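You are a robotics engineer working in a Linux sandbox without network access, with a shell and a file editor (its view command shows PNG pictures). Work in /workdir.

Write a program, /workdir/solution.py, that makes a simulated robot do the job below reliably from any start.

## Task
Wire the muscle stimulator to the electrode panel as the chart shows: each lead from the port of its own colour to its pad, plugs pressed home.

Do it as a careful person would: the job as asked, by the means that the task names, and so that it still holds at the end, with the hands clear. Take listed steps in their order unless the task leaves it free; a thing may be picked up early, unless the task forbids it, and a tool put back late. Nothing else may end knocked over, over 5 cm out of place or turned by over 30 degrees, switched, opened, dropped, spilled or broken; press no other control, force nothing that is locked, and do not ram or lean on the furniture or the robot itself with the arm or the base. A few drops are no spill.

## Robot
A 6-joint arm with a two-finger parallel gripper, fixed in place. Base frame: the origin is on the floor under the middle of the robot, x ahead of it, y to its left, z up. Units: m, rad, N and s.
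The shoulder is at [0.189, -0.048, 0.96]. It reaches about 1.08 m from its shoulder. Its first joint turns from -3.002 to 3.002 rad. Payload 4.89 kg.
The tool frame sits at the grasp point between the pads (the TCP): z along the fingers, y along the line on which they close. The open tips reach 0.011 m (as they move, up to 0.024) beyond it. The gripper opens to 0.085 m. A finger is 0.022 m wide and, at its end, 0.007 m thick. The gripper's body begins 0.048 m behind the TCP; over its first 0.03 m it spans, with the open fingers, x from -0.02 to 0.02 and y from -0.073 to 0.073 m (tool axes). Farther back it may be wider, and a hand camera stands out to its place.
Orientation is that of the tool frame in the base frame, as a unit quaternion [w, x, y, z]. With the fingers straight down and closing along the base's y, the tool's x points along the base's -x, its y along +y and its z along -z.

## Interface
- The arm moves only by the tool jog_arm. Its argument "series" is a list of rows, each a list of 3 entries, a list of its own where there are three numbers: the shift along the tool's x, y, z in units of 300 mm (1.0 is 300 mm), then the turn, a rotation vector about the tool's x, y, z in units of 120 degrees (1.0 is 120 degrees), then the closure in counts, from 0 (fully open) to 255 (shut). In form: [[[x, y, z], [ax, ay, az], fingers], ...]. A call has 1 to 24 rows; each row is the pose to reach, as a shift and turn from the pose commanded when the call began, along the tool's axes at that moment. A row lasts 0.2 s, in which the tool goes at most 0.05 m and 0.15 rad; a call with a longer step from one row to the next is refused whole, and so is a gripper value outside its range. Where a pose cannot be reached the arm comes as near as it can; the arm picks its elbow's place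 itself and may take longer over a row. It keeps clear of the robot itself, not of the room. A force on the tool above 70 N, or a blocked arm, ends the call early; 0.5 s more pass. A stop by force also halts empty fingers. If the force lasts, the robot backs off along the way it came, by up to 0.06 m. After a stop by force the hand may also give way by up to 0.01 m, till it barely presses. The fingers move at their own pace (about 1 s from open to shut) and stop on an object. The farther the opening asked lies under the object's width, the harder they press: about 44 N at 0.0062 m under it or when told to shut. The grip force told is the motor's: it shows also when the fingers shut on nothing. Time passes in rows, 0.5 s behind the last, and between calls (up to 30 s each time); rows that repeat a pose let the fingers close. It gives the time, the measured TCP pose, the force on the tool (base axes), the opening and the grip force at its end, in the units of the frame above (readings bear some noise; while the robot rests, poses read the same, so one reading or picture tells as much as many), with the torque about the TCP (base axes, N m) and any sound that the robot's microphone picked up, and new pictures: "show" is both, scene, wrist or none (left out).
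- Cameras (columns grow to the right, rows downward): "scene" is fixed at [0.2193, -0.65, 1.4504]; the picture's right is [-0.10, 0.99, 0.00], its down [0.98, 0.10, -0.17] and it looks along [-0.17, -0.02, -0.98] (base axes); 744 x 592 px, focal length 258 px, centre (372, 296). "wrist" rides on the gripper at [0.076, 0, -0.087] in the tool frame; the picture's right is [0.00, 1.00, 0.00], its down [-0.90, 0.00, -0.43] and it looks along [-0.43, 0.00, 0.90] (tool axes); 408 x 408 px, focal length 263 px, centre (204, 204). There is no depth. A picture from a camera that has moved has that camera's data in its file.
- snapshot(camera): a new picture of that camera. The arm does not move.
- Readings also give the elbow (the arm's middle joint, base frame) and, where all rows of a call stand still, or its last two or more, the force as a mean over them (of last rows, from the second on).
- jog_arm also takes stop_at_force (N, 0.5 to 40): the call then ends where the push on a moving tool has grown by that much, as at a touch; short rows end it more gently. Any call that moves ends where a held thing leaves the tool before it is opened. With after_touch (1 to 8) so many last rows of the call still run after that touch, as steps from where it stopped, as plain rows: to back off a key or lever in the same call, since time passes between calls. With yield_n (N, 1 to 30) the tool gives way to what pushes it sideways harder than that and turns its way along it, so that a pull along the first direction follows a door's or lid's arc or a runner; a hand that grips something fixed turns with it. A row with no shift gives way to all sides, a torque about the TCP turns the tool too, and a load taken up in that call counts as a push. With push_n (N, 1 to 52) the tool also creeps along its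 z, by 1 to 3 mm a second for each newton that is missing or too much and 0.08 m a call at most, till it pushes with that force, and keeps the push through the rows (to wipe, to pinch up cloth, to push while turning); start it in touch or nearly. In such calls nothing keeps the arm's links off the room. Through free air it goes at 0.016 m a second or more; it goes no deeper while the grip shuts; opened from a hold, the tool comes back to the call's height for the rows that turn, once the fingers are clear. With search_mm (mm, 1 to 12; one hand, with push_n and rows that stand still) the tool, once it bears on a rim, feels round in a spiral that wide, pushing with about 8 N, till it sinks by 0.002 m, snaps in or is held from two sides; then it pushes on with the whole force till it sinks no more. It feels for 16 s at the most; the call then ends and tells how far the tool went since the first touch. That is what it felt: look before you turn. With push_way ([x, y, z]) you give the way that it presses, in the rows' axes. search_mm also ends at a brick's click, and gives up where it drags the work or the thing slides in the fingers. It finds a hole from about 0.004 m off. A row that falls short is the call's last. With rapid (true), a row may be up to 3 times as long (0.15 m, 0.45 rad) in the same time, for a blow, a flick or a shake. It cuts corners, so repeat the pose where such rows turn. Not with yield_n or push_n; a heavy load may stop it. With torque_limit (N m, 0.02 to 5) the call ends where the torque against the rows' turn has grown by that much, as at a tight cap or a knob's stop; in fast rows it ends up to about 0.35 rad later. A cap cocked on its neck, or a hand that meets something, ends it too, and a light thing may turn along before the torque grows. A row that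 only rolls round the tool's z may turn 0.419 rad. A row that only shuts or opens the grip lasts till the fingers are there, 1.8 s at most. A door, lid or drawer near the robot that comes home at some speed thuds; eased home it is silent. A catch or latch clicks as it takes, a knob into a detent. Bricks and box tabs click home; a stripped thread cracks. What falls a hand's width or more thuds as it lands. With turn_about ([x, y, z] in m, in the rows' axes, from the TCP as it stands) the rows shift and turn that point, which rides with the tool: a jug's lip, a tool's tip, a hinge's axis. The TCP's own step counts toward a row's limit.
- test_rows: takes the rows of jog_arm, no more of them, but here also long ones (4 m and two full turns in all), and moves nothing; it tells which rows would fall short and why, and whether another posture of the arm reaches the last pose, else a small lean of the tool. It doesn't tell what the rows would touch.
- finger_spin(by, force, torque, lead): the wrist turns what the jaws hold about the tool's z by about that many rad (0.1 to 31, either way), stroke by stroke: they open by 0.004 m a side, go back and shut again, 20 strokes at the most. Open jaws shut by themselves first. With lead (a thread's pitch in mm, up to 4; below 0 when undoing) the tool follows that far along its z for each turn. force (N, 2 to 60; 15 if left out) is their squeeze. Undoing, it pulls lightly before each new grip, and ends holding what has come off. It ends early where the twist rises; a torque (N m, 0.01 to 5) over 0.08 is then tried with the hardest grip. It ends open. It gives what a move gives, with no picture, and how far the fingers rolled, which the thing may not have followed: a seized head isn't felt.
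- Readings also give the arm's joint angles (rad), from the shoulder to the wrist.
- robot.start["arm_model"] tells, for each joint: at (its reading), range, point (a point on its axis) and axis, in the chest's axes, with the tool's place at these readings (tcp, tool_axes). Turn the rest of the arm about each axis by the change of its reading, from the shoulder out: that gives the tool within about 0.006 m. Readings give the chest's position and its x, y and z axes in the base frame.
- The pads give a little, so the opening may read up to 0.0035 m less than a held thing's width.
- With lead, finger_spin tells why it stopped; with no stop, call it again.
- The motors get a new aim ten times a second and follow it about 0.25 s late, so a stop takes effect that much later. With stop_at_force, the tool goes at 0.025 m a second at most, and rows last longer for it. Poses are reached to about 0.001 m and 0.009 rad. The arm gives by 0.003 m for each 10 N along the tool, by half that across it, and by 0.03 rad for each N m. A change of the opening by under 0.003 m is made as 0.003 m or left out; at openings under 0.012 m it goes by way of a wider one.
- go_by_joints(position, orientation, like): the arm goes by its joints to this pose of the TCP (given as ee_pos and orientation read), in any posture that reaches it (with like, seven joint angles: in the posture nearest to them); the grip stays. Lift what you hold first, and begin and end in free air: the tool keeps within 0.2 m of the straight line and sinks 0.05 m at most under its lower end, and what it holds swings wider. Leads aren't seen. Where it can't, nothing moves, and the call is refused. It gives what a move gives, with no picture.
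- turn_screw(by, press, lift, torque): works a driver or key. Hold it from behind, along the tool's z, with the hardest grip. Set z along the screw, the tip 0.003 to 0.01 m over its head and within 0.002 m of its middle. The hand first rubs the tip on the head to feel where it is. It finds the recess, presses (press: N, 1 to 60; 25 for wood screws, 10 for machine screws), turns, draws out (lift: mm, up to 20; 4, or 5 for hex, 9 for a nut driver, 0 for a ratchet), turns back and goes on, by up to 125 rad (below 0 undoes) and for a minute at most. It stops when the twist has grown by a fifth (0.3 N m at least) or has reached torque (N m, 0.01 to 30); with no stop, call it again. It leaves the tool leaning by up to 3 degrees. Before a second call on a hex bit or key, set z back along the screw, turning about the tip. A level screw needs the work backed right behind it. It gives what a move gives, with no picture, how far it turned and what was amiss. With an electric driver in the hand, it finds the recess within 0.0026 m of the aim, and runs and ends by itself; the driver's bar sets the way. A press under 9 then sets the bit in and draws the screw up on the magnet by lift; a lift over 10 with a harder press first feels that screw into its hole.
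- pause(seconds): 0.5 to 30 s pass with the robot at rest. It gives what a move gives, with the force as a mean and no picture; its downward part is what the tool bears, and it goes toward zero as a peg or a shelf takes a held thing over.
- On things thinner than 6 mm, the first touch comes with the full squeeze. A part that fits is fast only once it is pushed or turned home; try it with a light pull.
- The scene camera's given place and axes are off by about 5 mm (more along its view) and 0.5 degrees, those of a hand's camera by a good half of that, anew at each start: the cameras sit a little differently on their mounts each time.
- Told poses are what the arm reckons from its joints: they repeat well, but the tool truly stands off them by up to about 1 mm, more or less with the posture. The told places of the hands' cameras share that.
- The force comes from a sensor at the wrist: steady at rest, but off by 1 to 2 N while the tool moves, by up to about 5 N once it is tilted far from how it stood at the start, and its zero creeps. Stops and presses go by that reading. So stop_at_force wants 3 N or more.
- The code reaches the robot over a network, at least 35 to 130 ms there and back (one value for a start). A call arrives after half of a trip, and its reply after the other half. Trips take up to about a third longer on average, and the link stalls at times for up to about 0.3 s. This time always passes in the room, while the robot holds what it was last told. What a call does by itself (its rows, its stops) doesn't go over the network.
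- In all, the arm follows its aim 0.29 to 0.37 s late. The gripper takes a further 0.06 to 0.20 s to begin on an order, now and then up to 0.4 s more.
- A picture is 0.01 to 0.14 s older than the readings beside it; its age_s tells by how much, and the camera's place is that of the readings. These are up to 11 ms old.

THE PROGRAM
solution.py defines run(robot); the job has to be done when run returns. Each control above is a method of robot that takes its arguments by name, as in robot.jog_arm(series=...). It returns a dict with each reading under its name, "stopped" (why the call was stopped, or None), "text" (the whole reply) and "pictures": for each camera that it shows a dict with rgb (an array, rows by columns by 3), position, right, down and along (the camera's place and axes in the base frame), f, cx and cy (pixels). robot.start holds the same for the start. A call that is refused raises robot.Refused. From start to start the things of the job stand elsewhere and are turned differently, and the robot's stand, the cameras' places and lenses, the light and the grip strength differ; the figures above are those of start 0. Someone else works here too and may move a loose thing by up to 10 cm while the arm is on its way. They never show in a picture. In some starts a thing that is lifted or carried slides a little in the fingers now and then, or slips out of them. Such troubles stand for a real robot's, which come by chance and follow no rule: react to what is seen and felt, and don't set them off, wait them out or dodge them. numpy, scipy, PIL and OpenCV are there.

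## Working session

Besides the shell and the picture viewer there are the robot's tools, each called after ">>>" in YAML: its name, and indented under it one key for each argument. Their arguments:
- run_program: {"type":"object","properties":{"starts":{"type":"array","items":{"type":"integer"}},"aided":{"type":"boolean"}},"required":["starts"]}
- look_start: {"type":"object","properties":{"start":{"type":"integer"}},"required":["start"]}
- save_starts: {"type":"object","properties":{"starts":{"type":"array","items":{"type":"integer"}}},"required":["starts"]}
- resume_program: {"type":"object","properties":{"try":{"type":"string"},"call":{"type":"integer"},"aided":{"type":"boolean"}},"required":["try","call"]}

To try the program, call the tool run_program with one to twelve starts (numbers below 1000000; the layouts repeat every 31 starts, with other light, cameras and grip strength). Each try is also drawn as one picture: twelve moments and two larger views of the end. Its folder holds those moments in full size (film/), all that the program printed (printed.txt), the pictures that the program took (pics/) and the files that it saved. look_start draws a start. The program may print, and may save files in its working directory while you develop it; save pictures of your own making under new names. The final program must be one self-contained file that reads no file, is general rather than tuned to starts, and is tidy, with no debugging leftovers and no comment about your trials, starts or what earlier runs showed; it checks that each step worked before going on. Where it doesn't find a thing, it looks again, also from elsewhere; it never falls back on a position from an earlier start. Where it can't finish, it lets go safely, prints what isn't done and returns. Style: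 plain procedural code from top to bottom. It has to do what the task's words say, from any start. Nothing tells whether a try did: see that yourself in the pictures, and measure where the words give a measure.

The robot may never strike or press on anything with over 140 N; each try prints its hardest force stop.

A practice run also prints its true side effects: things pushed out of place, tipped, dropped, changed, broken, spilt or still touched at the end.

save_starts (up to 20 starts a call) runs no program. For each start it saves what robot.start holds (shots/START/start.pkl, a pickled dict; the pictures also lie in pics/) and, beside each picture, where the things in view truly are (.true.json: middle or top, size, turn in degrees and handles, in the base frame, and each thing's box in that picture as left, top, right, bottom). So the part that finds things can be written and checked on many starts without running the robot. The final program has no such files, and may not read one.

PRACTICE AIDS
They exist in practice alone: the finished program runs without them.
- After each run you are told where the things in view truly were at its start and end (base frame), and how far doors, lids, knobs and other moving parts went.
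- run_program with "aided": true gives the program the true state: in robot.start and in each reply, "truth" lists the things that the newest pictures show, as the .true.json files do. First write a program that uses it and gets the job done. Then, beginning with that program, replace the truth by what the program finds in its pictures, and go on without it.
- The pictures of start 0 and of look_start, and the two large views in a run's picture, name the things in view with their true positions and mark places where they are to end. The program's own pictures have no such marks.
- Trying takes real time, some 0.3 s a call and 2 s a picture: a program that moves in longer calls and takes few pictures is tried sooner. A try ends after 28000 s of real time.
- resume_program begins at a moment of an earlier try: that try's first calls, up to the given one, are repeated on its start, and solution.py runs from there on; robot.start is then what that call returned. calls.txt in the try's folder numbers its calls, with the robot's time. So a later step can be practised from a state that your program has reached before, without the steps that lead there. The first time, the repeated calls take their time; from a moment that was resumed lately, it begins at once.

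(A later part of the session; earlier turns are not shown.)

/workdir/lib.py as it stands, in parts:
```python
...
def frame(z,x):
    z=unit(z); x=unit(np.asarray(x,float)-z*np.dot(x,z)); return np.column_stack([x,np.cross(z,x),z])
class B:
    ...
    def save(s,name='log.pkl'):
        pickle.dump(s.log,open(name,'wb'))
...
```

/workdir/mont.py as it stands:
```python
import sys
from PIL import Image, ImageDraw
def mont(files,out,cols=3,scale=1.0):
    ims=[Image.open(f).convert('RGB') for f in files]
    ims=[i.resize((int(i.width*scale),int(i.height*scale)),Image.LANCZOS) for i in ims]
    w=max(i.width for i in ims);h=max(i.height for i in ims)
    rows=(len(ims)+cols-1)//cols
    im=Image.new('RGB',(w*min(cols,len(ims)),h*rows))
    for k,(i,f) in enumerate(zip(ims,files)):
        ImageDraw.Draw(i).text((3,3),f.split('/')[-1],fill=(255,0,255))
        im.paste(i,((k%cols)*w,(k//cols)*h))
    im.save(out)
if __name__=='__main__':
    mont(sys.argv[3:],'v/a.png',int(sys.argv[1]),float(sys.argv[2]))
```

View /workdir/v/b.png

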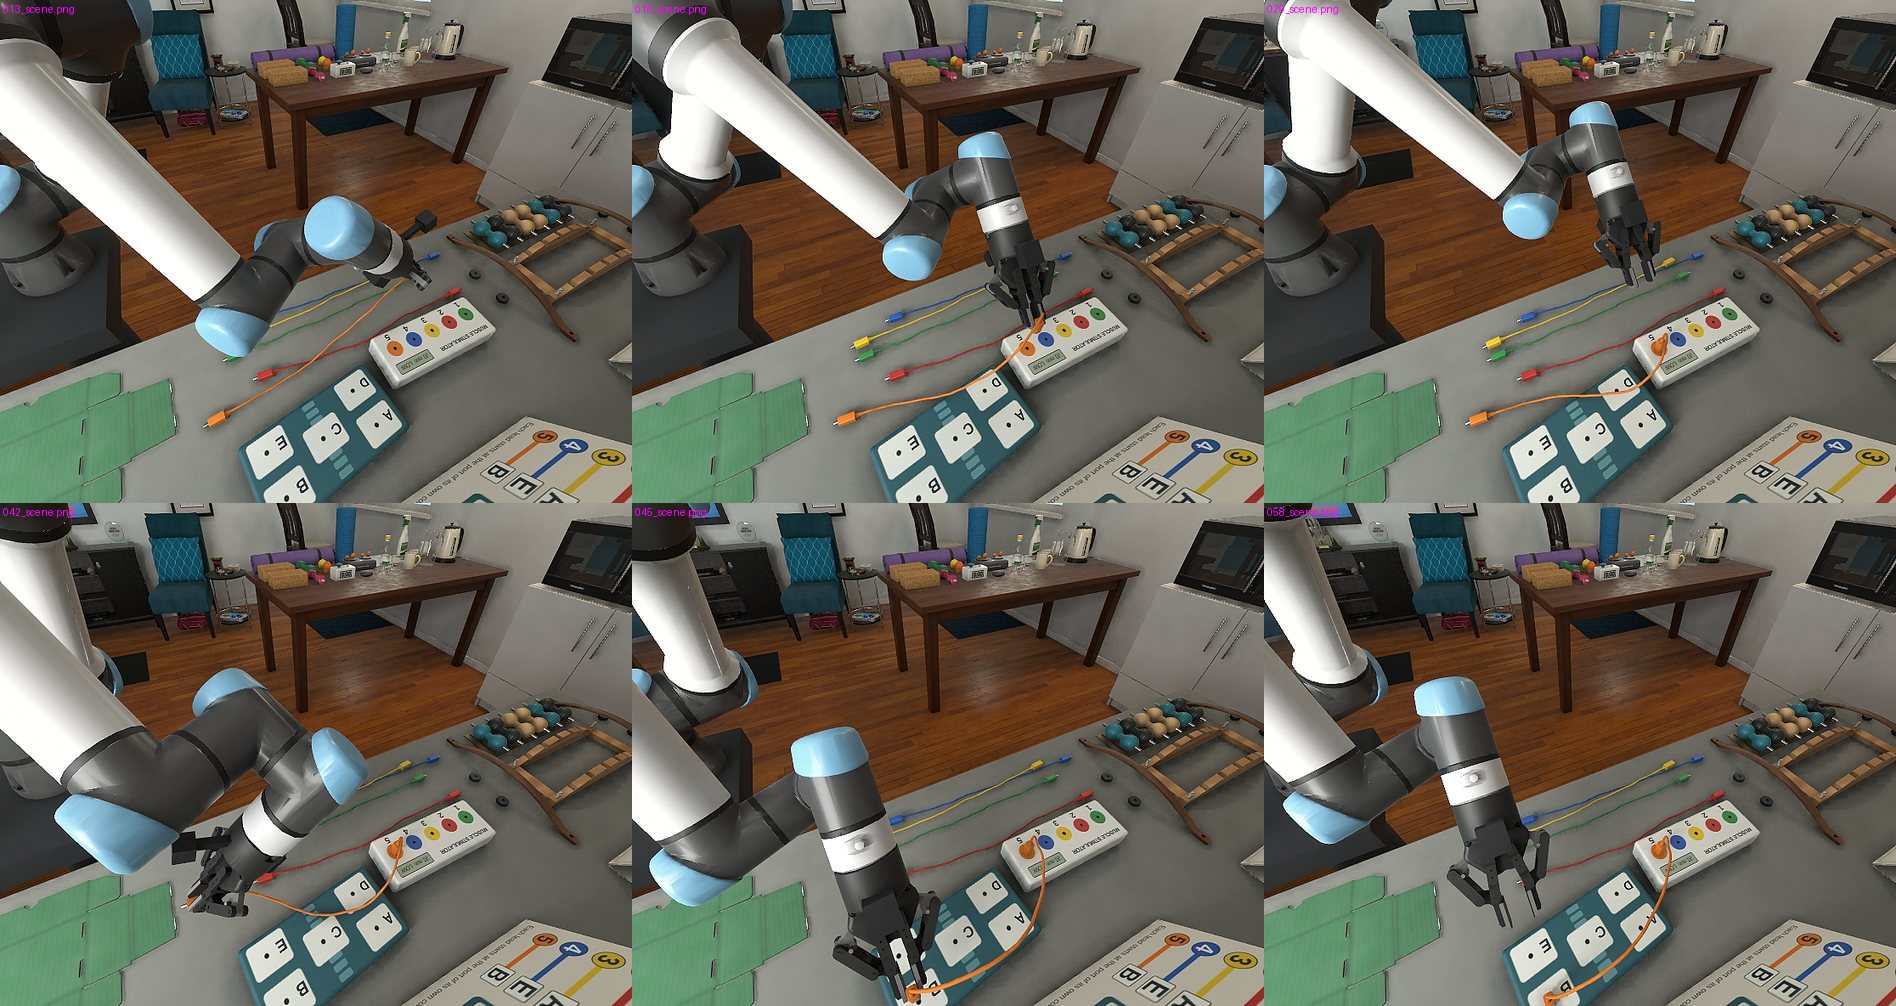

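View /workdir/v/a.png

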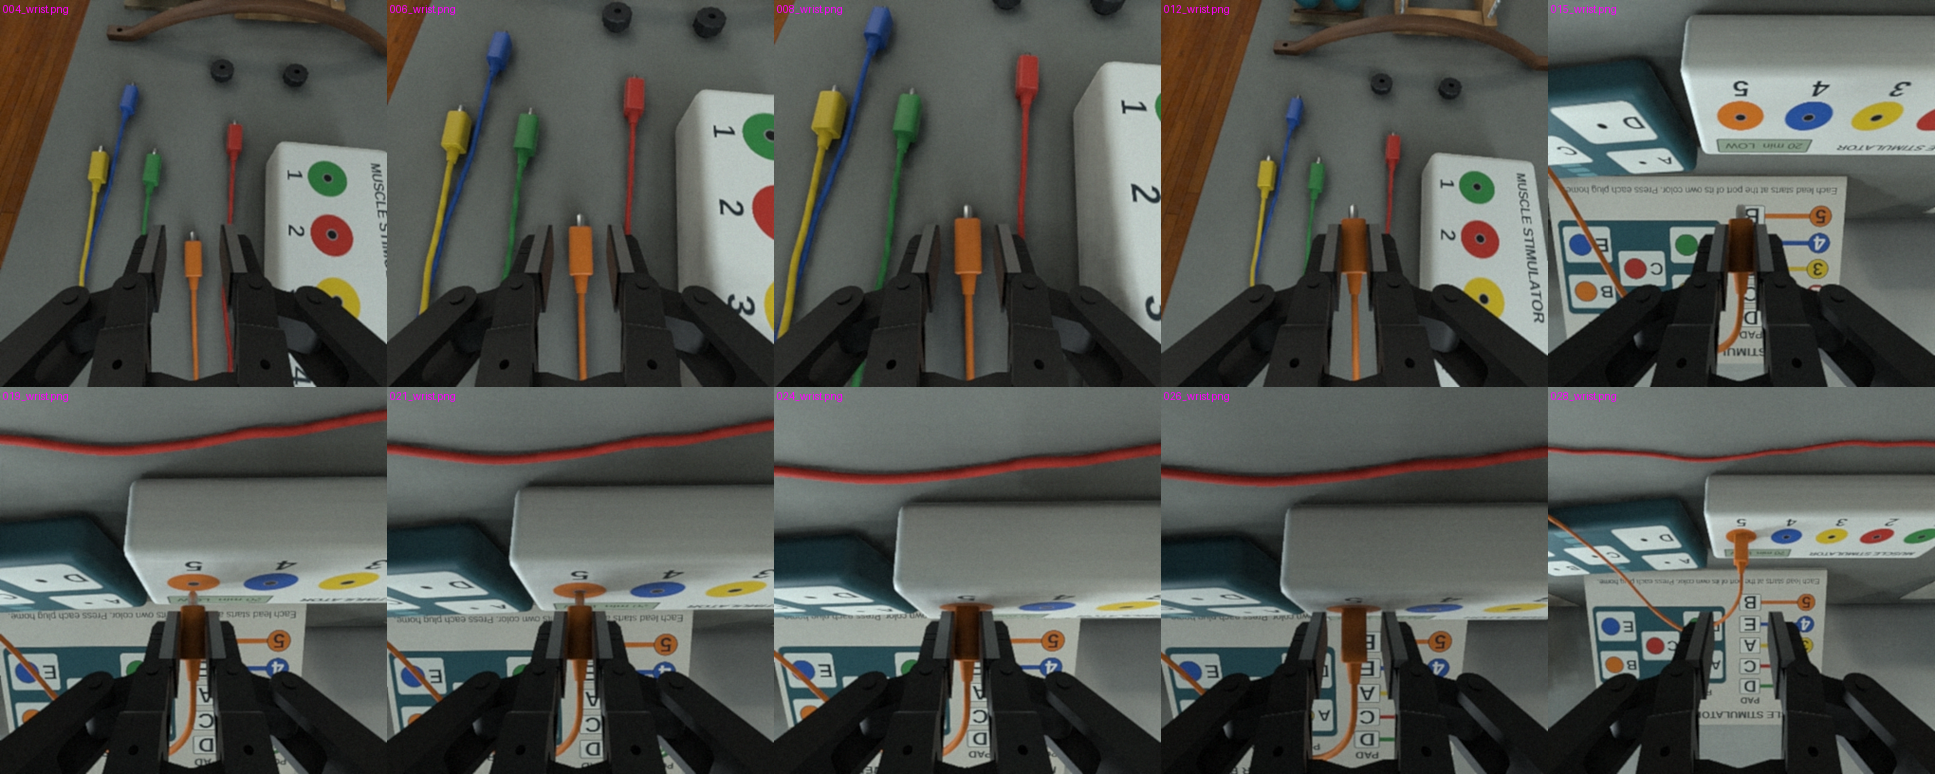

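```bash
cd /workdir; mkdir -p parts; cat > parts/a_head.py <<'EOF'
"""Wire the muscle stimulator to the electrode panel as the chart shows.

The hand camera finds the two boxes, calibrates itself on their sockets and reads the chart.  Each plug is
taken off the table with the hand leaning back, so that a quarter turn stands it upright over its socket.
A hand pose is [x, y, z, heading, pitch]: the heading points to the camera's side of the hand, the fingers
lean towards it by the pitch, and they always close along a level line.
"""
import itertools
from types import SimpleNamespace

import cv2
import numpy as np
from scipy import ndimage, optimize, sparse, spatial
from scipy.spatial.transform import Rotation

UP = np.array([0.0, 0.0, 1.0])

# The arm and its hand
ARM_BASE = np.array([0.06, 0.0, 0.96])
UPPER_ARM, FOREARM, ARM_OFFSET, WRIST_LINK, HAND_LENGTH = 0.425, 0.392, 0.134, 0.1, 0.242
CAMERA_AT = np.array([0.076, 0.0, -0.087])
CAMERA_TILT = 0.445
PAD_TIP, PAD_HALF_WIDTH = 0.024, 0.011
OPEN, SHUT = 0, 255

# The boxes, in their own axes (to the right, to the back)
STIMULATOR = SimpleNamespace(
    name="stimulator", half=(0.12, 0.045), height=0.045,
    holes=np.array([[0.044 * k, -0.005] for k in range(-2, 3)]))
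PANEL = SimpleNamespace(
    name="panel", half=(0.125, 0.0625), height=0.032,
    holes=np.array([[-0.077, 0.031], [0.087, 0.031], [0.005, 0.0], [-0.077, -0.031], [0.087, -0.031]]))
PAD_NAMES = "ABCDE"

# A plug, from its body's middle
BODY_HALF, PLUG_HALF, PIN_LENGTH, COLLAR_LENGTH = 0.014, 0.007, 0.010, 0.010
LEAD_LENGTH, LEAD_RADIUS = 0.42, 0.002

# What the program knows at present
S = SimpleNamespace()


class GiveUp(Exception):
    """The job cannot be carried on."""


# ---------------------------------------------------------------- geometry

def unit(v):
    return np.asarray(v, float) / np.linalg.norm(v)


def level(angle):
    return np.array([np.cos(angle), np.sin(angle), 0.0])


def bearing(v):
    return np.arctan2(v[1], v[0])


def wrap(angle):
    return (angle + np.pi) % (2 * np.pi) - np.pi


def axes(pose):
    """The tool's axes as columns."""
    h, c, s = level(pose[3]), np.cos(pose[4]), np.sin(pose[4])
    return np.column_stack([c * h + s * UP, [h[1], -h[0], 0.0], s * h - c * UP])


def shifted(pose, by):
    return np.r_[pose[:3] + by, pose[3:]]


def arm_posture(pose):
    """Joint angles and the places of the wrist's joints, or None out of reach."""
    R = axes(pose)
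    z = R[:, 2]
    wrist = pose[:3] - HAND_LENGTH * z
    reach = np.hypot(*(wrist - ARM_BASE)[:2])
    if reach < 2 * ARM_OFFSET:
        return None
    pan = bearing(wrist - ARM_BASE) - np.arcsin(ARM_OFFSET / reach)
    out, side = level(pan), level(pan + np.pi / 2)
    link = unit(np.cross(z, side))
    knuckle = wrist - WRIST_LINK * link
    r, h = (knuckle - ARM_BASE) @ out, knuckle[2] - ARM_BASE[2]
    cosine = (r * r + h * h - UPPER_ARM ** 2 - FOREARM ** 2) / (2 * UPPER_ARM * FOREARM)
    if abs(cosine) > 0.98:
        return None
    elbow = np.arccos(cosine)
    shoulder = np.arctan2(r, h) - np.arctan2(FOREARM * np.sin(elbow), UPPER_ARM + FOREARM * cosine)
    joints = np.array([pan, shoulder, elbow, shoulder + elbow + np.arctan2(link[2], link @ out),
                       np.arccos(z @ side), np.arctan2(R[:, 0] @ np.cross(link, z), -R[:, 0] @ link)])
    if (joints < S.joint_range[:, 0] + 0.02).any() or (joints > S.joint_range[:, 1] - 0.02).any():
        return None
    elbow_at = ARM_BASE + UPPER_ARM * (np.sin(shoulder) * out + np.cos(shoulder) * UP)
    return SimpleNamespace(joints=joints, wrist=wrist, knuckle=knuckle, side=side, elbow=elbow_at)


def unwound(pose):
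    """The pose with its heading counted from straight away from the robot, which the wrist cannot pass."""
    wrist = pose[:3] - HAND_LENGTH * axes(pose)[:, 2] - ARM_BASE
    pan = bearing(wrist) - np.arcsin(min(1.0, ARM_OFFSET / np.hypot(wrist[0], wrist[1])))
    return np.r_[pose[:3], pan + (pose[3] - pan) % (2 * np.pi), pose[4]]


def line(start, end, step=0.04, turn=0.12):
    """Poses from the start to the end, a row apart."""
    start, end = unwound(start), unwound(end)
    count = max(np.linalg.norm(end[:3] - start[:3]) / step, np.linalg.norm(end[3:] - start[3:]) / turn, 1)
    return list(np.linspace(start, end, int(np.ceil(count)) + 1)[1:])


# ---------------------------------------------------------------- moving

def tool():
    """The measured place and axes of the tool."""
    w, x, y, z = S.reading["orientation"]
    return np.array(S.reading["ee_pos"], float), Rotation.from_quat([x, y, z, w]).as_matrix()


def here():
    place, R = tool()
    heading = bearing(R[:, 1]) + np.pi / 2
    return np.r_[place, heading, np.arctan2(R[:, 2] @ level(heading), -R[2, 2])]


def jog(rows, **options):
    S.reading = S.robot.jog_arm(series=rows, **options)
    return S.reading


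def follow(poses, **options):
    """Run through the poses; False if the arm was stopped on the way."""
    for first in range(0, len(poses), 20):
        place, R = tool()
        rows = [[list(R.T @ (pose[:3] - place) / 0.3),
                 list(Rotation.from_matrix(R.T @ axes(pose)).as_rotvec() / np.radians(120)), S.grip]
                for pose in poses[first:first + 20]]
        if jog(rows, **options)["stopped"] or "out of reach" in S.reading["text"]:
            return False
    return True


def route(start, *stops, step=0.04):
    poses = []
    for stop in stops:
        poses += line(poses[-1] if poses else start, stop, step)
    return poses


def move(*stops, step=0.04, **options):
    poses = route(here(), *stops, step=step)
    return follow(poses + poses[-1:], **options)


def set_grip(count):
    S.grip = count
    jog([[[0, 0, 0], [0, 0, 0], count]])


def grip_for(gap):
    return int(round(np.interp(gap, [0.0, 0.0163, 0.0284, 0.085], [255, 205, 170, 0])))


# ---------------------------------------------------------------- pictures

def snapshot():
    picture = S.robot.snapshot(camera="wrist")["pictures"]["wrist"]
    return SimpleNamespace(
        rgb=np.asarray(picture["rgb"], np.float32), f=picture["f"], centre=np.array([picture["cx"], picture["cy"]]),
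        told_place=np.array(picture["position"], float), gap=S.reading["finger_gap"], tool=tool(),
        told_axes=np.column_stack([picture[k] for k in ("right", "down", "along")]))


def camera(view, mount=None):
    """The camera's place and axes, corrected for how it sits on its mount."""
    mount = S.mount if mount is None else mount
    return view.told_place + view.told_axes @ mount[:3], view.told_axes @ Rotation.from_rotvec(mount[3:]).as_matrix()


def project(view, points, mount=None):
    """Column and row of each point."""
    place, R = camera(view, mount)
    local = (points - place) @ R
    return view.centre - 0.5 + view.f * local[..., :2] / np.maximum(local[..., 2:], 1e-3)


def on_plane(view, pixels, height):
    """Where the pixels' rays meet a level plane."""
    place, R = camera(view)
    pixels = (np.asarray(pixels, float) + 0.5 - view.centre) / view.f
    rays = np.concatenate([pixels, np.ones_like(pixels[..., :1])], -1) @ R.T
    return place + rays * (height - place[2]) / np.minimum(rays[..., 2:], -0.05)


def sample(view, image, points):
    """The image's values at a grid of points, and where these are in the picture and not behind the fingers."""
    pixels = project(view, points).astype(np.float32)
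    values = cv2.remap(image, pixels, None, cv2.INTER_LINEAR, borderMode=cv2.BORDER_REPLICATE)
    return values, cv2.remap(unhidden(view), pixels, None, cv2.INTER_NEAREST) > 0


def plane_grid(origin, yaw, half_x, half_y, cell):
    """A level grid of points: columns along the yaw, rows to its left."""
    nx, ny = int(round(half_x / cell)), int(round(half_y / cell))
    x, y = np.meshgrid(np.arange(-nx, nx + 1) * cell, np.arange(-ny, ny + 1) * cell)
    return origin + x[..., None] * level(yaw) + y[..., None] * level(yaw + np.pi / 2)


def hand_blocks(gap):
    """The corners of the convex pieces that make up the fingers and the palm, in the tool's frame."""
    g = gap / 2
    tip = PAD_TIP - 0.013 * (gap / 0.085) ** 3
    elbow = 0.064 + 0.012 * gap / 0.085
    outlines = [(PAD_HALF_WIDTH, [(g, tip), (g + 0.007, tip), (g + 0.007, tip - 0.038), (g, tip - 0.038)]),
                (PAD_HALF_WIDTH, [(g + 0.007, tip - 0.006), (g + 0.0135, tip - 0.007), (g + 0.0135, tip - 0.04),
                                  (g + 0.007, tip - 0.04)]),
                (0.0135, [(g + 0.007, tip - 0.037), (g + 0.027, tip - 0.046), (elbow, -0.066), (0.04, -0.08),
                          (0.02, -0.06)]),
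                (0.0195, [(g, tip - 0.04), (g + 0.012, tip - 0.04), (0.02, -0.083), (0.007, -0.083)]),
                (0.018, [(0.0, -0.048), (0.022, -0.048), (0.04, -0.08), (0.0, -0.08)])]
    return [np.array([(x, side * y, z) for x in (-half, half) for y, z in outline])
            for half, outline in outlines for side in (-1, 1)]


def unhidden(view):
    """1 where the picture does not show the robot's own hand."""
    if not hasattr(view, "free"):
        view.free = np.ones(view.rgb.shape[:2], np.uint8)
        place, R = view.tool
        for block in hand_blocks(view.gap):
            outline = cv2.convexHull(np.round(project(view, place + block @ R.T)).astype(np.int32))
            cv2.fillConvexPoly(view.free, outline, 0)
    return view.free


def viewpoint(target, distance, heading, slant=0.0):
    """The pose whose camera sees the target above the fingers, from a slant on the heading's side."""
    pose = np.array([0.0, 0.0, 0.0, heading, CAMERA_TILT - 0.22 - slant])
    eye = target + distance * (np.cos(slant) * UP + np.sin(slant) * level(heading))
    return shifted(pose, eye - axes(pose) @ CAMERA_AT)
EOF
cat > parts/b_boxes.py <<'EOF'


# ---------------------------------------------------------------- the two boxes

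def box_points(box, local):
    """Points on a box's top, from its own axes."""
    local = np.asarray(local, float)
    return box.top + local[..., :1] * level(box.yaw) + local[..., 1:2] * level(box.yaw + np.pi / 2)


def face_pattern(kind, cell):
    """How white and how colourful a box's top looks, with a rim of table around it."""
    x, y, _ = np.moveaxis(plane_grid(np.zeros(3), 0.0, kind.half[0] + 0.004, kind.half[1] + 0.004, cell / 3), -1, 0)

    def patch(at_x, at_y, half_x, half_y):
        return (abs(x - at_x) < half_x) & (abs(y - at_y) < half_y)

    face = np.full(x.shape + (2,), (0.4, 0.0), np.float32)
    face[patch(0, 0, *kind.half)] = (1.0, 0.0) if kind is STIMULATOR else (0.2, 0.25)
    if kind is STIMULATOR:
        face[patch(0.07, 0.03, 0.036, 0.01)] = (0.5, 0.1)
        face[patch(-0.048, 0.032, 0.06, 0.004)] = (0.6, 0.0)
    for hole_x, hole_y in kind.holes:
        if kind is STIMULATOR:
            face[np.hypot(x - hole_x, y - hole_y) < 0.015] = (0.2, 0.45)
            face[patch(hole_x, hole_y - 0.025, 0.004, 0.006)] = (0.6, 0.0)
        else:
            face[patch(hole_x - 0.005, hole_y, 0.031, 0.024)] = (1.0, 0.0)
            face[patch(hole_x - 0.025, hole_y, 0.006, 0.007)] = (0.5, 0.0)
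        face[np.hypot(x - hole_x, y - hole_y) < 0.003] = (0.1, 0.0)
    rows, columns = (2 * (n // 6) + 1 for n in x.shape)
    return cv2.resize(face, (columns, rows), interpolation=cv2.INTER_AREA)


def match_box(view, kind, around, span, yaws, cell=0.004):
    """The best match of a box's top on the level of the given point, within the span of it."""
    low, high = view.rgb.min(2), view.rgb.max(2)
    look = cv2.GaussianBlur(np.dstack([low, high - low]), (0, 0), 0.7)
    pattern = face_pattern(kind, cell)
    rows, columns = pattern.shape[:2]
    best = SimpleNamespace(kind=kind, score=-1.0, top=around, yaw=yaws[0])
    for yaw in yaws:
        grid = plane_grid(around, yaw, span + columns // 2 * cell, span + rows // 2 * cell, cell)
        values, seen = sample(view, look, grid)
        if not seen.any():
            continue
        values[~seen] = values[seen].mean(0)
        scores = cv2.matchTemplate(values, pattern, cv2.TM_CCOEFF_NORMED)
        share = cv2.blur(seen.astype(np.float32), (columns, rows))[rows // 2:, columns // 2:]
        scores[share[:scores.shape[0], :scores.shape[1]] < 0.5] = -1
        _, score, _, (column, row) = cv2.minMaxLoc(scores)
        if score > best.score:
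            best = SimpleNamespace(kind=kind, score=score, top=grid[row + rows // 2, column + columns // 2], yaw=yaw)
    return best


def find_holes(view, box):
    """The pixels of the open sockets that lie where the box is believed to have them, by their numbers."""
    found = {}
    for number, hole in enumerate(box_points(box, box.kind.holes)):
        grid = plane_grid(hole, box.yaw, 0.013, 0.013, 0.0005)
        values, seen = sample(view, view.rgb, grid)
        if not seen[10:-10, 10:-10].all():
            continue
        middle = np.median(values[seen], axis=0)
        shade = values @ middle / (middle @ middle)
        spot = cv2.GaussianBlur(shade, (0, 0), 3)[14:-14, 14:-14]
        row, column = np.add(np.unravel_index(spot.argmin(), spot.shape), 14)
        distance = np.linalg.norm(grid - grid[row, column], axis=-1)
        ring = shade[(distance > 0.0058) & (distance < 0.0075)]
        bright, dark = np.median(ring), spot.min()
        if dark > 0.8 * bright or np.percentile(ring, 5) < bright - 0.4 * (bright - dark):
            continue
        weight = np.clip(bright - 0.25 * (bright - dark) - shade, 0, None) * (distance < 0.0055)
        found[number] = project(view, (grid * weight[..., None]).sum((0, 1)) / weight.sum())
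    return found


def locate_box(view, guess, span, turn):
    """The box near a guess, placed by its sockets; None where the picture does not show it."""
    box = match_box(view, guess.kind, guess.top, span, guess.yaw + np.arange(-turn, turn + 0.01, 0.06))
    box = match_box(view, box.kind, box.top, 0.008, box.yaw + np.arange(-0.06, 0.07, 0.015), 0.002)
    if box.score < 0.45:
        return None
    box.holes = find_holes(view, box)
    if len(box.holes) >= 2:
        seen = on_plane(view, list(box.holes.values()), box.top[2]) @ [1, 1j, 0]
        drawn = box.kind.holes[list(box.holes)] @ [1, 1j]
        box.yaw = np.angle(((seen - seen.mean()) * np.conj(drawn - drawn.mean())).sum())
        middle = seen.mean() - drawn.mean() * np.exp(1j * box.yaw)
        box.top = np.array([middle.real, middle.imag, box.top[2]])
    return box


def search_boxes():
    """Sweep the camera round the robot until it has seen both boxes."""
    start = bearing(here()[:3] - ARM_BASE)
    found = {}
    for reach, swing in itertools.product((0.58, 0.4), (0.0, -0.6, 0.6, -1.2, 1.2, -1.8, 1.8, -2.4, 2.4)):
        pose = np.r_[ARM_BASE + reach * level(start + swing) + 0.2 * UP, start + swing + np.pi, 0.0]
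        if arm_posture(pose) is None:
            continue
        now = here()
        pans = np.linspace(bearing(now[:3] - ARM_BASE), start + swing, 5)[1:]
        if not move(np.r_[now[:2], max(now[2], pose[2] - 0.05), now[3:]],
                    *[np.r_[ARM_BASE + reach * level(pan) + 0.2 * UP, pan + np.pi, 0.0] for pan in pans]):
            continue
        view = snapshot()
        for kind in (STIMULATOR, PANEL):
            ahead = pose[:3] + 0.15 * level(start + swing)
            yaws = np.arange(0, 2 * np.pi, 0.13)
            box = max((match_box(view, kind, np.r_[ahead[:2], height + kind.height], 0.45, yaws, 0.006)
                       for height in (0.68, 0.74, 0.8)), key=lambda b: b.score)
            box = max((match_box(view, kind, on_plane(view, project(view, box.top), box.top[2] + rise), 0.012,
                                 box.yaw + flip + np.arange(-0.1, 0.11, 0.025), 0.002)
                       for rise in np.arange(-0.03, 0.031, 0.01) for flip in (0, np.pi)), key=lambda b: b.score)
            log("scan", kind.name, round(box.score, 2), box.top.round(3), round(box.yaw, 2))
            if box.score > max(0.72, found[kind.name].score if kind.name in found else 0):
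                found[kind.name] = box
        if len(found) == 2:
            return [found["stimulator"], found["panel"]]
    raise GiveUp("the stimulator and the panel were not both found")
EOF
cat > parts/z_run.py <<'EOF'


def run(robot):
    S.robot, S.reading, S.grip, S.mount = robot, robot.start, OPEN, np.zeros(6)
    S.joint_range = np.delete(np.array(robot.start["arm_model"]["range"], float), 2, axis=0)
    S.boxes = search_boxes()
    st, pa = S.boxes
    right = unit((pa.top - st.top) * [1, 1, 0]); back = np.cross(UP, right); front = bearing(-back)
    mid = (st.top + pa.top) / 2
    def look(target, dist, heading, slant=0.0):
        for extra in (0, 0.15, 0.3, 0.45):
            pose = viewpoint(target, dist, heading, slant + extra)
            if all(arm_posture(p) is not None for p in line(here(), pose)):
                move(pose); return snapshot()
        log("cannot look", target, heading)
    for box in S.boxes:
        for turn, slant, dist in ((0, 0.0, 0.3), (-0.9, 0.45, 0.27), (0.9, 0.45, 0.27)):
            v = look(box.top, dist, front + turn, slant)
            if v:
                b = locate_box(v, box, 0.05, 0.2)
                log(box.kind.name, b and (round(b.score, 2), b.top.round(4), round(b.yaw, 3), list(b.holes)))
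    look(mid + 0.15 * back + 0.1 * UP, 0.42, front, 0.9)
    table = mid * [1, 1, 0] + [0, 0, 0.74]
    look(table - 0.17 * back, 0.5, front)
    for u in (0.2, 0, -0.2):
        look(table - 0.17 * back + u * right, 0.28, front)
EOF
cat > build.sh <<'EOF'
#!/bin/bash
cd /workdir; cat parts/*.py > src.py; cp devwrap.py solution.py; python3 -c "import ast;ast.parse(open('src.py').read())"
EOF
chmod +x build.sh
cat > devwrap.py <<'EOF'
import sys, pickle, time, shutil, traceback, importlib.util
import numpy as np
class Proxy:
    def __init__(s, robot):
        s._r = robot; s.start = robot.start; s.Refused = robot.Refused; s.calls = [('start', {}, s._slim(robot.start))]
    def _slim(s, r):
        r = dict(r); r['text'] = r.get('text', '').split('truth:')[0]; return r
    def __getattr__(s, name):
        def call(**k):
            r = getattr(s._r, name)(**k); s.calls.append((name, k, s._slim(r))); return r
        return call
def run(robot):
    shutil.copy('/workdir/src.py', 'src_used.py')
    spec = importlib.util.spec_from_file_location('src', 'src_used.py'); src = importlib.util.module_from_spec(spec); spec.loader.exec_module(src)
    p = Proxy(robot); t0 = time.time(); out = open('log.txt', 'w')
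    np.set_printoptions(suppress=True, precision=4, linewidth=200)
    def log(*a): print('[%d]' % (len(p.calls) - 1), *a, file=out, flush=True)
    src.log = log; src.print = lambda *a: (log('PRINT', *a), print(*a))
    try:
        src.run(p)
    except Exception:
        log(traceback.format_exc()); print(traceback.format_exc()[-600:])
    finally:
        log('real time', round(time.time() - t0), 'cpu', round(time.process_time())); pickle.dump(p.calls, open('calls.pkl', 'wb'))
EOF
./build.sh
```

```text
(no output)
```

>>> run_program:
  starts: [0,5,24]
  aided: true

```text
start 0: the program ran to its end; ended at 46 s after 28 calls; force stops 0; side effects: none; picture: runs/007_start0/film.png
truly, at the start (base frame, m): blue lead middle [0.328, -0.389, 0.743]; blue plug middle [0.359, -0.169, 0.747], turned -127.0 degrees; blue plug middle [0.275, -0.608, 0.747], turned -154.0 degrees; yellow lead middle [0.349, -0.573, 0.743]; yellow plug middle [0.282, -0.351, 0.747], turned -90.0 degrees; yellow plug middle [0.403, -0.798, 0.747], turned -19.0 degrees; green lead middle [0.318, -0.471, 0.745]; green plug middle [0.31, -0.241, 0.747], turned -51.0 degrees; green plug middle [0.341, -0.701, 0.747], turned -57.0 degrees; orange lead middle [0.394, -0.477, 0.743]; orange plug middle [0.393, -0.245, 0.747], turned -108.0 degrees; orange plug middle [0.395, -0.708, 0.747], turned -93.0 degrees; red lead middle [0.435, -0.485, 0.743]; red plug middle [0.435, -0.253, 0.747], turned -98.0 degrees; red plug middle [0.435, -0.717, 0.747], turned -106.0 degrees
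truly, at the end (base frame, m): blue lead middle [0.328, -0.389, 0.743]; blue plug middle [0.359, -0.169, 0.747], turned -127.0 degrees; blue plug middle [0.275, -0.608, 0.747], turned -154.0 degrees; yellow lead middle [0.349, -0.573, 0.743]; yellow plug middle [0.282, -0.351, 0.747], turned -90.0 degrees; yellow plug middle [0.403, -0.798, 0.747], turned -19.0 degrees; green lead middle [0.318, -0.471, 0.745]; green plug middle [0.31, -0.241, 0.747], turned -51.0 degrees; green plug middle [0.341, -0.701, 0.747], turned -57.0 degrees; orange lead middle [0.394, -0.477, 0.743]; orange plug middle [0.393, -0.245, 0.747], turned -108.0 degrees; orange plug middle [0.395, -0.708, 0.747], turned -93.0 degrees; red lead middle [0.435, -0.485, 0.743]; red plug middle [0.435, -0.253, 0.747], turned -98.0 degrees; red plug middle [0.435, -0.717, 0.747], turned -106.0 degrees; muscle stimulator middle [0.539, -0.353, 0.762], turned -84.0 degrees

start 5: the program ran to its end; ended at 59 s after 30 calls; force stops 0; side effects: none; picture: runs/007_start5/film.png
truly, at the start (base frame, m): blue lead middle [0.682, -0.367, 0.744]; blue plug middle [0.909, -0.412, 0.747], turned -172.0 degrees; blue plug middle [0.455, -0.324, 0.747], turned 149.0 degrees; yellow lead middle [0.535, -0.38, 0.744]; yellow plug middle [0.766, -0.373, 0.747], turned -162.0 degrees; yellow plug middle [0.304, -0.371, 0.747], turned 105.0 degrees; green lead middle [0.677, -0.371, 0.743]; green plug middle [0.905, -0.331, 0.747], turned -165.0 degrees; green plug middle [0.45, -0.409, 0.747], turned -162.0 degrees; orange lead middle [0.608, -0.417, 0.743]; orange plug middle [0.839, -0.41, 0.747], turned 30.0 degrees; orange plug middle [0.376, -0.427, 0.747], turned 23.0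 degrees; red lead middle [0.643, -0.458, 0.743]; red plug middle [0.874, -0.451, 0.747], turned 174.0 degrees; red plug middle [0.411, -0.466, 0.747], turned 166.0 degrees
truly, at the end (base frame, m): blue lead middle [0.682, -0.367, 0.744]; blue plug middle [0.909, -0.412, 0.747], turned -172.0 degrees; blue plug middle [0.455, -0.324, 0.747], turned 149.0 degrees; yellow lead middle [0.535, -0.38, 0.744]; yellow plug middle [0.766, -0.373, 0.747], turned -162.0 degrees; yellow plug middle [0.304, -0.371, 0.747], turned 105.0 degrees; green lead middle [0.677, -0.371, 0.743]; green plug middle [0.905, -0.331, 0.747], turned -165.0 degrees; green plug middle [0.45, -0.409, 0.747], turned -162.0 degrees; orange lead middle [0.608, -0.417, 0.743]; orange plug middle [0.839, -0.41, 0.747], turned 30.0 degrees; orange plug middle [0.376, -0.427, 0.747], turned 23.0 degrees; red lead middle [0.643, -0.458, 0.743]; red plug middle [0.874, -0.451, 0.747], turned 174.0 degrees; red plug middle [0.411, -0.466, 0.747], turned 166.0 degrees; muscle stimulator middle [0.742, -0.596, 0.762], turned 171.0 degrees

start 24: the program ran to its end; ended at 41 s after 24 calls; force stops 0; side effects: none; picture: runs/007_start24/film.png
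truly, at the start (base frame, m): blue lead middle [0.57, -0.294, 0.743]; blue plug middle [0.802, -0.287, 0.747], turned -156.0 degrees; blue plug middle [0.339, -0.3, 0.747], turned 160.0 degrees; yellow lead middle [0.663, -0.269, 0.743]; yellow plug middle [0.895, -0.271, 0.747], turned 160.0 degrees; yellow plug middle [0.432, -0.267, 0.747], turned 178.0 degrees; green lead middle [0.719, -0.333, 0.743]; green plug middle [0.949, -0.309, 0.747], turned -30.0 degrees; green plug middle [0.488, -0.338, 0.747], turned 10.0 degrees; orange lead middle [0.617, -0.378, 0.743]; orange plug middle [0.848, -0.393, 0.747], turned 156.0 degrees; orange plug middle [0.386, -0.362, 0.747], turned 174.0 degrees; red lead middle [0.67, -0.422, 0.743]; red plug middle [0.901, -0.432, 0.747], turned 169.0 degrees; red plug middle [0.438, -0.412, 0.747], turned 161.0 degrees
truly, at the end (base frame, m): blue lead middle [0.57, -0.294, 0.743]; blue plug middle [0.802, -0.287, 0.747], turned -156.0 degrees; yellow lead middle [0.663, -0.269, 0.743]; yellow plug middle [0.895, -0.271, 0.747], turned 160.0 degrees; yellow plug middle [0.432, -0.267, 0.747], turned 178.0 degrees; green lead middle [0.719, -0.333, 0.743]; green plug middle [0.949, -0.309, 0.747], turned -30.0 degrees; green plug middle [0.488, -0.338, 0.747], turned 10.0 degrees; orange lead middle [0.617, -0.378, 0.743]; orange plug middle [0.848, -0.393, 0.747], turned 156.0 degrees; red lead middle [0.67, -0.422, 0.743]; red plug middle [0.901, -0.432, 0.747], turned 169.0 degrees; muscle stimulator middle [0.792, -0.511, 0.762], turned 176.0 degrees; black thumb nut middle [1.007, -0.415, 0.747], turned 0.0 degrees; black thumb nut middle [1.007, -0.495, 0.747], turned 0.0 degrees; curved keeper rail middle [1.06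, -0.455, 0.765], turned -90.0 degrees
```

```bash
cd /workdir; cat runs/007_start*/log.txt; python3 mont.py 5 0.9 $(for s in 0 5 24; do ls runs/007_start$s/pics/*wrist.png | tail -5; done)
```

```text
[6] scan stimulator 0.9 [ 0.54  -0.354  0.775] 4.81
[6] scan panel 0.92 [ 0.544 -0.638  0.772] 4.63
[8] stimulator (0.85, array([ 0.5366, -0.3514,  0.775 ]), np.float64(-1.462), [0, 1, 2, 3, 4])
[10] stimulator (0.83, array([ 0.5408, -0.3559,  0.775 ]), np.float64(-1.463), [0, 1, 2, 3, 4])
[12] stimulator (0.81, array([ 0.5381, -0.3477,  0.775 ]), np.float64(-1.462), [0, 1, 2, 3, 4])
[14] panel (0.92, array([ 0.5428, -0.6366,  0.772 ]), np.float64(-1.661), [0, 1, 2, 3, 4])
[16] panel (0.92, array([ 0.5433, -0.6371,  0.772 ]), np.float64(-1.663), [0, 1, 2, 3, 4])
[18] panel (0.92, array([ 0.5412, -0.6372,  0.772 ]), np.float64(-1.662), [0, 1, 2, 3, 4])
[28] real time 27 cpu 4
[2] scan stimulator 0.55 [ 0.795 -0.507  0.785] 3.07
[2] scan panel 0.76 [ 0.522 -0.543  0.772] 3.28
[4] scan stimulator 0.87 [ 0.799 -0.509  0.785] 3.07
[4] scan panel 0.93 [ 0.524 -0.545  0.772] 3.27
[6] stimulator (0.86, array([ 0.7966, -0.5098,  0.785 ]), np.float64(3.062), [0, 1, 2, 3, 4])
[6] cannot look [ 0.7987 -0.509   0.785 ] 0.8006266635858227
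[8] stimulator (0.9, array([ 0.7959, -0.5056,  0.785 ]), np.float64(3.064), [0, 1, 2, 3, 4])
[10] panel (0.95, array([ 0.5234, -0.5466,  0.772 ]), np.float64(-3.003), [0, 1, 2, 3, 4])
[12] panel (0.95, array([ 0.5202, -0.5493,  0.772 ]), np.float64(-3.002), [0, 1, 2, 3, 4])
[14] panel (0.93, array([ 0.523 , -0.5425,  0.772 ]), np.float64(-3.003), [0, 1, 2, 3, 4])
[24] real time 27 cpu 6
[2] scan stimulator 0.24 [ 0.901 -0.231  0.765] -0.0
[2] scan panel 0.31 [ 0.972 -0.206  0.752] 1.56
[4] scan stimulator 0.39 [ 0.948 -0.248  0.875] -0.03
[4] scan panel 0.81 [ 0.461 -0.569  0.772] 3.1
[7] scan stimulator 0.14 [0.97  0.177 0.695] 3.43
[7] scan panel 0.08 [0.403 0.741 0.802] 7.35
[10] scan stimulator 0.84 [ 0.744 -0.596  0.785] 2.97
[10] scan panel 0.94 [ 0.461 -0.57   0.772] 3.1
[12] stimulator (0.87, array([ 0.7437, -0.5979,  0.785 ]), np.float64(2.976), [0, 1, 2, 3, 4])
[12] cannot look [ 0.7443 -0.5959  0.785 ] 0.5811474236815038
[14] stimulator (0.9, array([ 0.7458, -0.5948,  0.785 ]), np.float64(2.976), [0, 1, 2, 3, 4])
[16] panel (0.95, array([ 0.4605, -0.5726,  0.772 ]), np.float64(3.106), [0, 1, 2, 3, 4])
[18] panel (0.94, array([ 0.4569, -0.5732,  0.772 ]), np.float64(3.106), [0, 1, 2, 3, 4])
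[20] panel (0.94, array([ 0.4626, -0.57  ,  0.772 ]), np.float64(3.106), [0, 1, 2, 3, 4])
[30] real time 40 cpu 11
```

View /workdir/v/a.png

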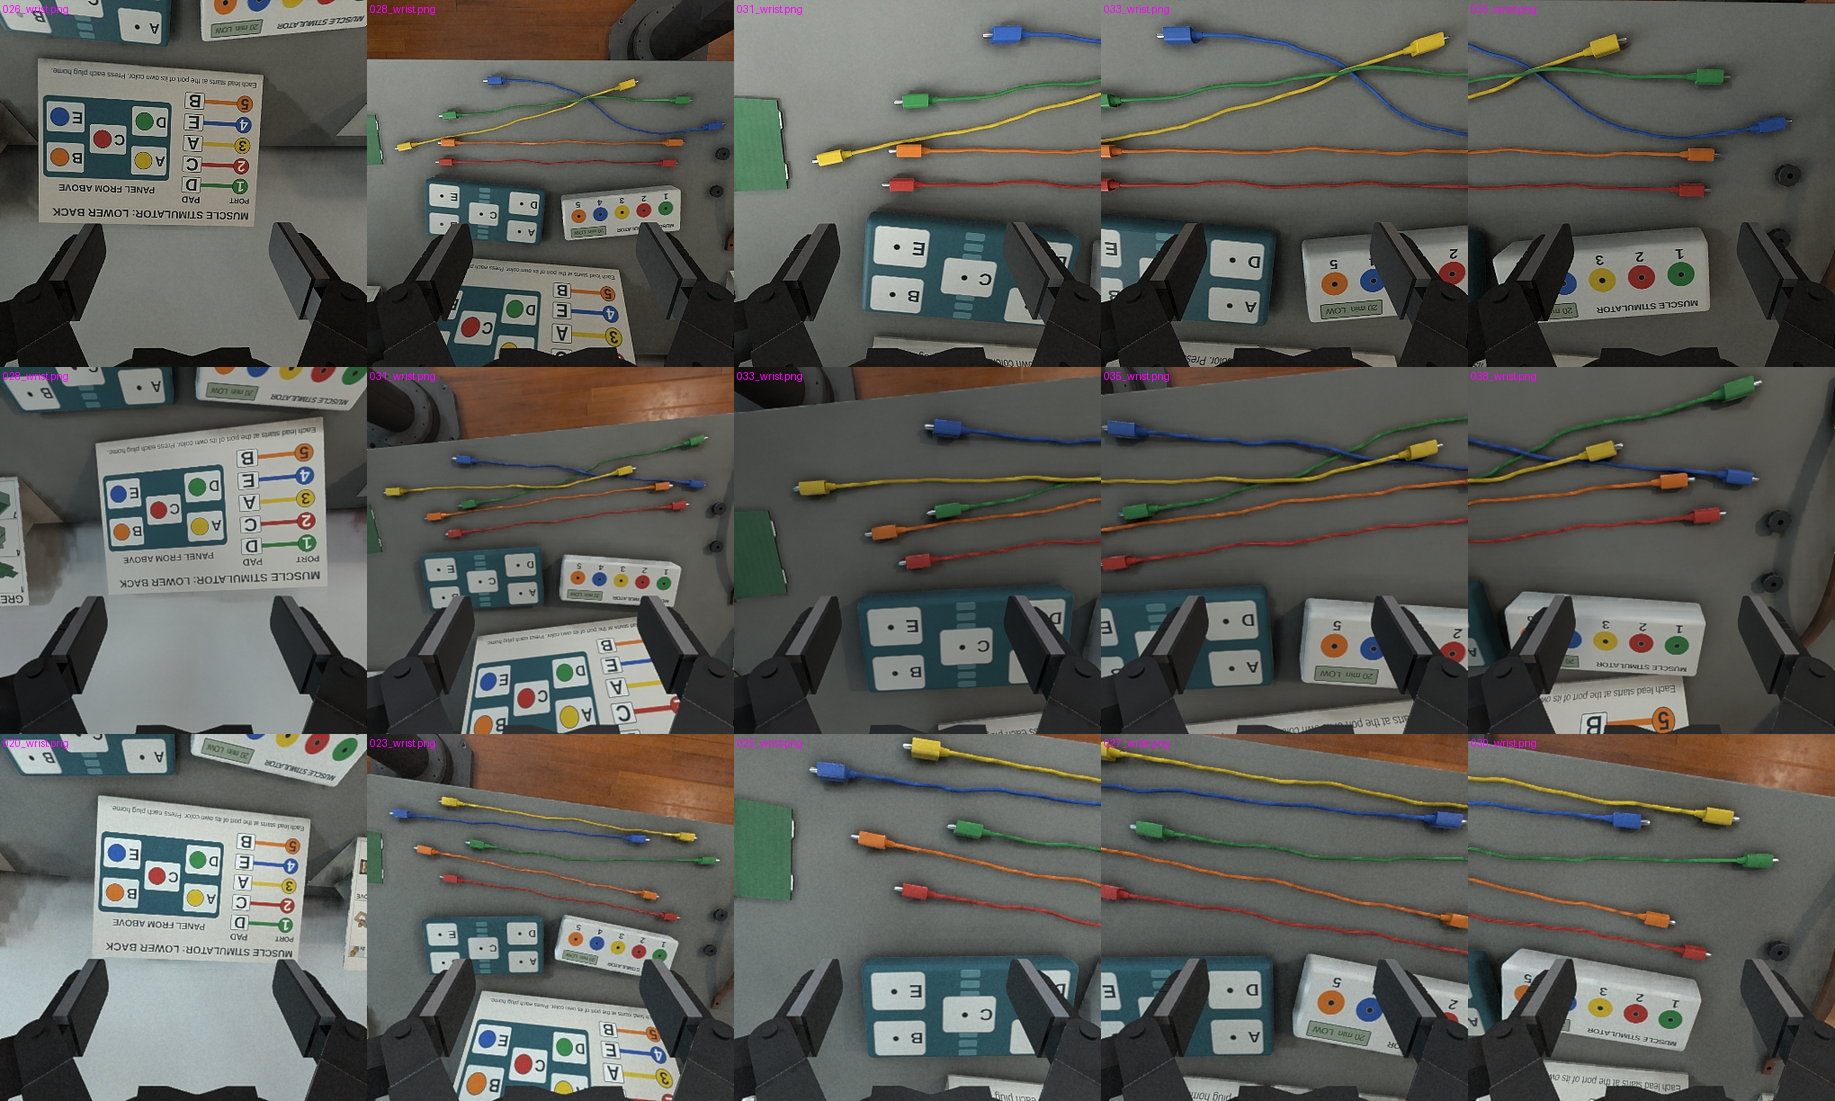

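```bash
cd /workdir; cat >> parts/b_boxes.py <<'EOF'


def fit_mount(sightings):
    """The camera's mount, the table's height and the boxes' places that best explain the sockets seen."""
    def unpack(x):
        return [SimpleNamespace(kind=box.kind, top=np.r_[x[7 + 3 * k:9 + 3 * k], x[6] + box.kind.height],
                                yaw=x[9 + 3 * k]) for k, box in enumerate(S.boxes)]

    def misses(x):
        boxes = unpack(x)
        pixels = [project(view, box_points(boxes[k], boxes[k].kind.holes[list(holes)]), x[:6])
                  - np.array(list(holes.values())) for k, view, holes in sightings]
        return np.r_[np.concatenate(pixels).ravel(), x[:3] * 0.5 / 0.003, x[3:6] * 0.5 / 0.005]

    first = np.r_[S.mount, S.boxes[1].top[2] - PANEL.height, np.ravel([[*b.top[:2], b.yaw] for b in S.boxes])]
    fit = optimize.least_squares(misses, first, x_scale=0.001, loss="soft_l1", f_scale=0.7)
    return fit.x[:6], fit.x[6], unpack(fit.x), np.sqrt(np.mean(fit.fun[:-6] ** 2))
EOF
cat > off.py <<'EOF'
import pickle, numpy as np, importlib, cv2, glob
from PIL import Image
from types import SimpleNamespace
import src
from src import *
np.set_printoptions(suppress=True, precision=4, linewidth=200)
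src.log=lambda *a: print('  ',*a)
def load(run):
    calls=pickle.load(open(f'/workdir/runs/{run}/calls.pkl','rb'))
    S.joint_range = np.delete(np.array(calls[0][2]["arm_model"]["range"], float), 2, axis=0)
    S.mount=np.zeros(6); views={}
    class R:
        def snapshot(s,camera): return s.r
    S.robot=R()
    for i,(n,k,r) in enumerate(calls):
        if 'ee_pos' in r: S.reading=r
        if n=='snapshot' and 'wrist' in r['pictures']:
            S.robot.r=r; v=snapshot(); v.truth=r.get('truth'); v.i=i; views[i]=v
    return calls,views
def show(ims,cols=4,scale=1,out='v/a.png'):
    ims=[np.clip(i if i.ndim==3 else np.dstack([i]*3),0,255).astype(np.uint8) for i in ims]
    ims=[cv2.resize(i,None,fx=scale,fy=scale,interpolation=cv2.INTER_CUBIC if scale>1 else cv2.INTER_AREA) for i in ims]
    h=max(i.shape[0] for i in ims);w=max(i.shape[1] for i in ims);rows=-(-len(ims)//cols)
    o=np.zeros((rows*h,min(cols,len(ims))*w,3),np.uint8)
    for k,i in enumerate(ims): o[k//cols*h:k//cols*h+i.shape[0],k%cols*w:k%cols*w+i.shape[1]]=i
    Image.fromarray(o).save('/workdir/'+out)
EOF
./build.sh; cat > t1.py <<'EOF'
from off import *
B=lambda k,t,y: SimpleNamespace(kind=k,top=np.array(t),yaw=y)
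for run,boxes,idx in (('007_start0',[B(STIMULATOR,[.54,-.354,.785],4.81),B(PANEL,[.544,-.638,.772],4.63)],[(0,8),(0,10),(0,12),(1,14),(1,16),(1,18)]),
   ('007_start24',[B(STIMULATOR,[.799,-.509,.785],3.07),B(PANEL,[.524,-.545,.772],3.27)],[(0,6),(0,8),(1,10),(1,12),(1,14)]),
   ('007_start5',[B(STIMULATOR,[.744,-.596,.785],2.97),B(PANEL,[.461,-.57,.772],3.1)],[(0,12),(0,14),(1,16),(1,18),(1,20)])):
    calls,V=load(run); S.boxes=boxes
    sg=[(k,V[i],locate_box(V[i],boxes[k],0.03,0.1).holes) for k,i in idx]
    S.mount,S.table,S.boxes,rms=fit_mount(sg)
    print(run,S.mount,S.table,rms,[(b.top,np.degrees(b.yaw).round(1)) for b in S.boxes])
    for k in (0,1):
        print(np.mean([ [(on_plane(v,h[n],S.boxes[k].top[2])-box_points(S.boxes[k],S.boxes[k].kind.holes[n]))@np.column_stack([level(S.boxes[k].yaw),level(S.boxes[k].yaw+np.pi/2)]) for n in range(5)] for kk,v,h in sg if kk==k],0).ravel()*1000)
    def hs(v,pts):
        c=np.median(sample(v,v.rgb,pts.reshape(1,-1,3))[0][0],0); return c
    def f(c,w):
        c=c/w*w.mean(); a=c[0]-(c[1]+c[2])/2; b=(c[1]-c[2])*.866; return '%4d %.2f %3d'%(np.degrees(np.arctan2(b,a)),np.hypot(a,b)/c.max(),c.max())
    v=sg[0][1]; w=hs(v,box_points(S.boxes[0],[[x,0.018] for x in np.linspace(-.1,.1,20)])); print('white',w)
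    print('discs',[f(hs(v,box_points(S.boxes[0],[h+0.01*level(a)[:2] for a in range(12)])),w) for h in STIMULATOR.holes])
    for v in list(V.values())[-3:]:
        g=v.rgb[:240].reshape(-1,3); w=np.median(g,0)
        o=[]
        for col in ('green','red','yellow','blue','orange'):
            for t in v.truth:
                if t['name']==col+' plug':
                    p=project(v,np.array(t['centre'])+0.005*UP)
                    if 5<p[0]<400 and 5<p[1]<250: o.append(col[0]+f(hs(v,np.array(t['centre'])+0.005*UP),w))
        print(w,o)
EOF
python3 t1.py
```

```text
007_start0 [-0.0018 -0.0008  0.0004 -0.0011  0.0009  0.0017] 0.7392272313969035 0.10224454727553929 [(array([ 0.5366, -0.3528,  0.7842]), np.float64(276.1)), (array([ 0.5423, -0.638 ,  0.7712]), np.float64(264.7))]
[ 0.0266 -0.0174  0.0111 -0.0262 -0.0014  0.0008  0.0321  0.0185  0.048   0.0206]
[ 0.0152 -0.0297  0.0126 -0.0492 -0.0265  0.0015  0.0474  0.0165  0.0289 -0.0264]
white [153.9219 154.9023 146.9756]
discs [' 128 0.50  95', '   2 0.69 129', '  49 0.71 151', '-137 0.60 125', '  23 0.63 156']
[128. 133. 124.] ['g 132 0.45 152', 'r   1 0.67 183', 'y  48 0.64 235', 'b-137 0.59 192', 'o  23 0.65 230']
[104. 105.  98.] ['y  48 0.67 196', 'b-137 0.59 177']
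[87. 88. 83.] ['g 131 0.48 105', 'r   1 0.67 122', 'y  48 0.66 182', 'b-137 0.66 114', 'o  24 0.69 146']
007_start24 [-0.0032 -0.0014  0.0003  0.0031 -0.0034 -0.0004] 0.7395787686042253 0.08275911135996157 [(array([ 0.792 , -0.5081,  0.7846]), np.float64(175.5)), (array([ 0.5189, -0.5449,  0.7716]), np.float64(187.9))]
[ 0.0089  0.0107  0.0238  0.0035 -0.0094  0.0117 -0.0332  0.0468 -0.024  -0.0029]
[-0.0098 -0.0061  0.0966  0.0475 -0.02   -0.0092  0.0311  0.0059  0.0033 -0.043 ]
white [179.8809 186.5371 183.3672]
discs [' 131 0.50 111', '   2 0.68 155', '  49 0.70 183', '-138 0.61 150', '  24 0.65 187']
[106. 112. 107.] ['g 131 0.44 120', 'r   0 0.63 171', 'y  47 0.65 207', 'b-135 0.54 172', 'o  21 0.62 205']
[94. 95. 91.] ['g 137 0.43 118', 'b-134 0.50 159']
[98. 97. 90.] ['g 133 0.44 117', 'r   0 0.65 140', 'y  50 0.65 176', 'b-136 0.61 163', 'o  23 0.65 175']
007_start5 [-0.0024 -0.0026 -0.0006  0.001   0.0001 -0.0001] 0.7402394532234152 0.054141056868097365 [(array([ 0.7417, -0.5943,  0.7852]), np.float64(170.5)), (array([ 0.4585, -0.5694,  0.7722]), np.float64(178.0))]
[ 0.0225 -0.0001  0.014   0.0116  0.0051  0.0157  0.0218 -0.025   0.0916  0.0245]
[ 0.064  -0.0302 -0.0424 -0.0186 -0.      0.0053  0.0274  0.002   0.0204 -0.0228]
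white [163.6104 164.4629 157.2734]
discs [' 131 0.50  99', '   2 0.69 136', '  49 0.71 161', '-138 0.62 127', '  23 0.67 156']
[75. 75. 71.] ['g 134 0.47  90', 'r   0 0.63 118', 'y  49 0.64 140', 'b-136 0.60 122', 'o  23 0.63 140']
[83. 82. 78.] ['g 137 0.47  98', 'r   0 0.64 125', 'y  49 0.62 168', 'b-137 0.58 133']
[84. 83. 77.] ['g 130 0.39 106', 'r   1 0.66 134', 'y  49 0.66 160', 'b-136 0.60 133', 'o  23 0.66 160']
```

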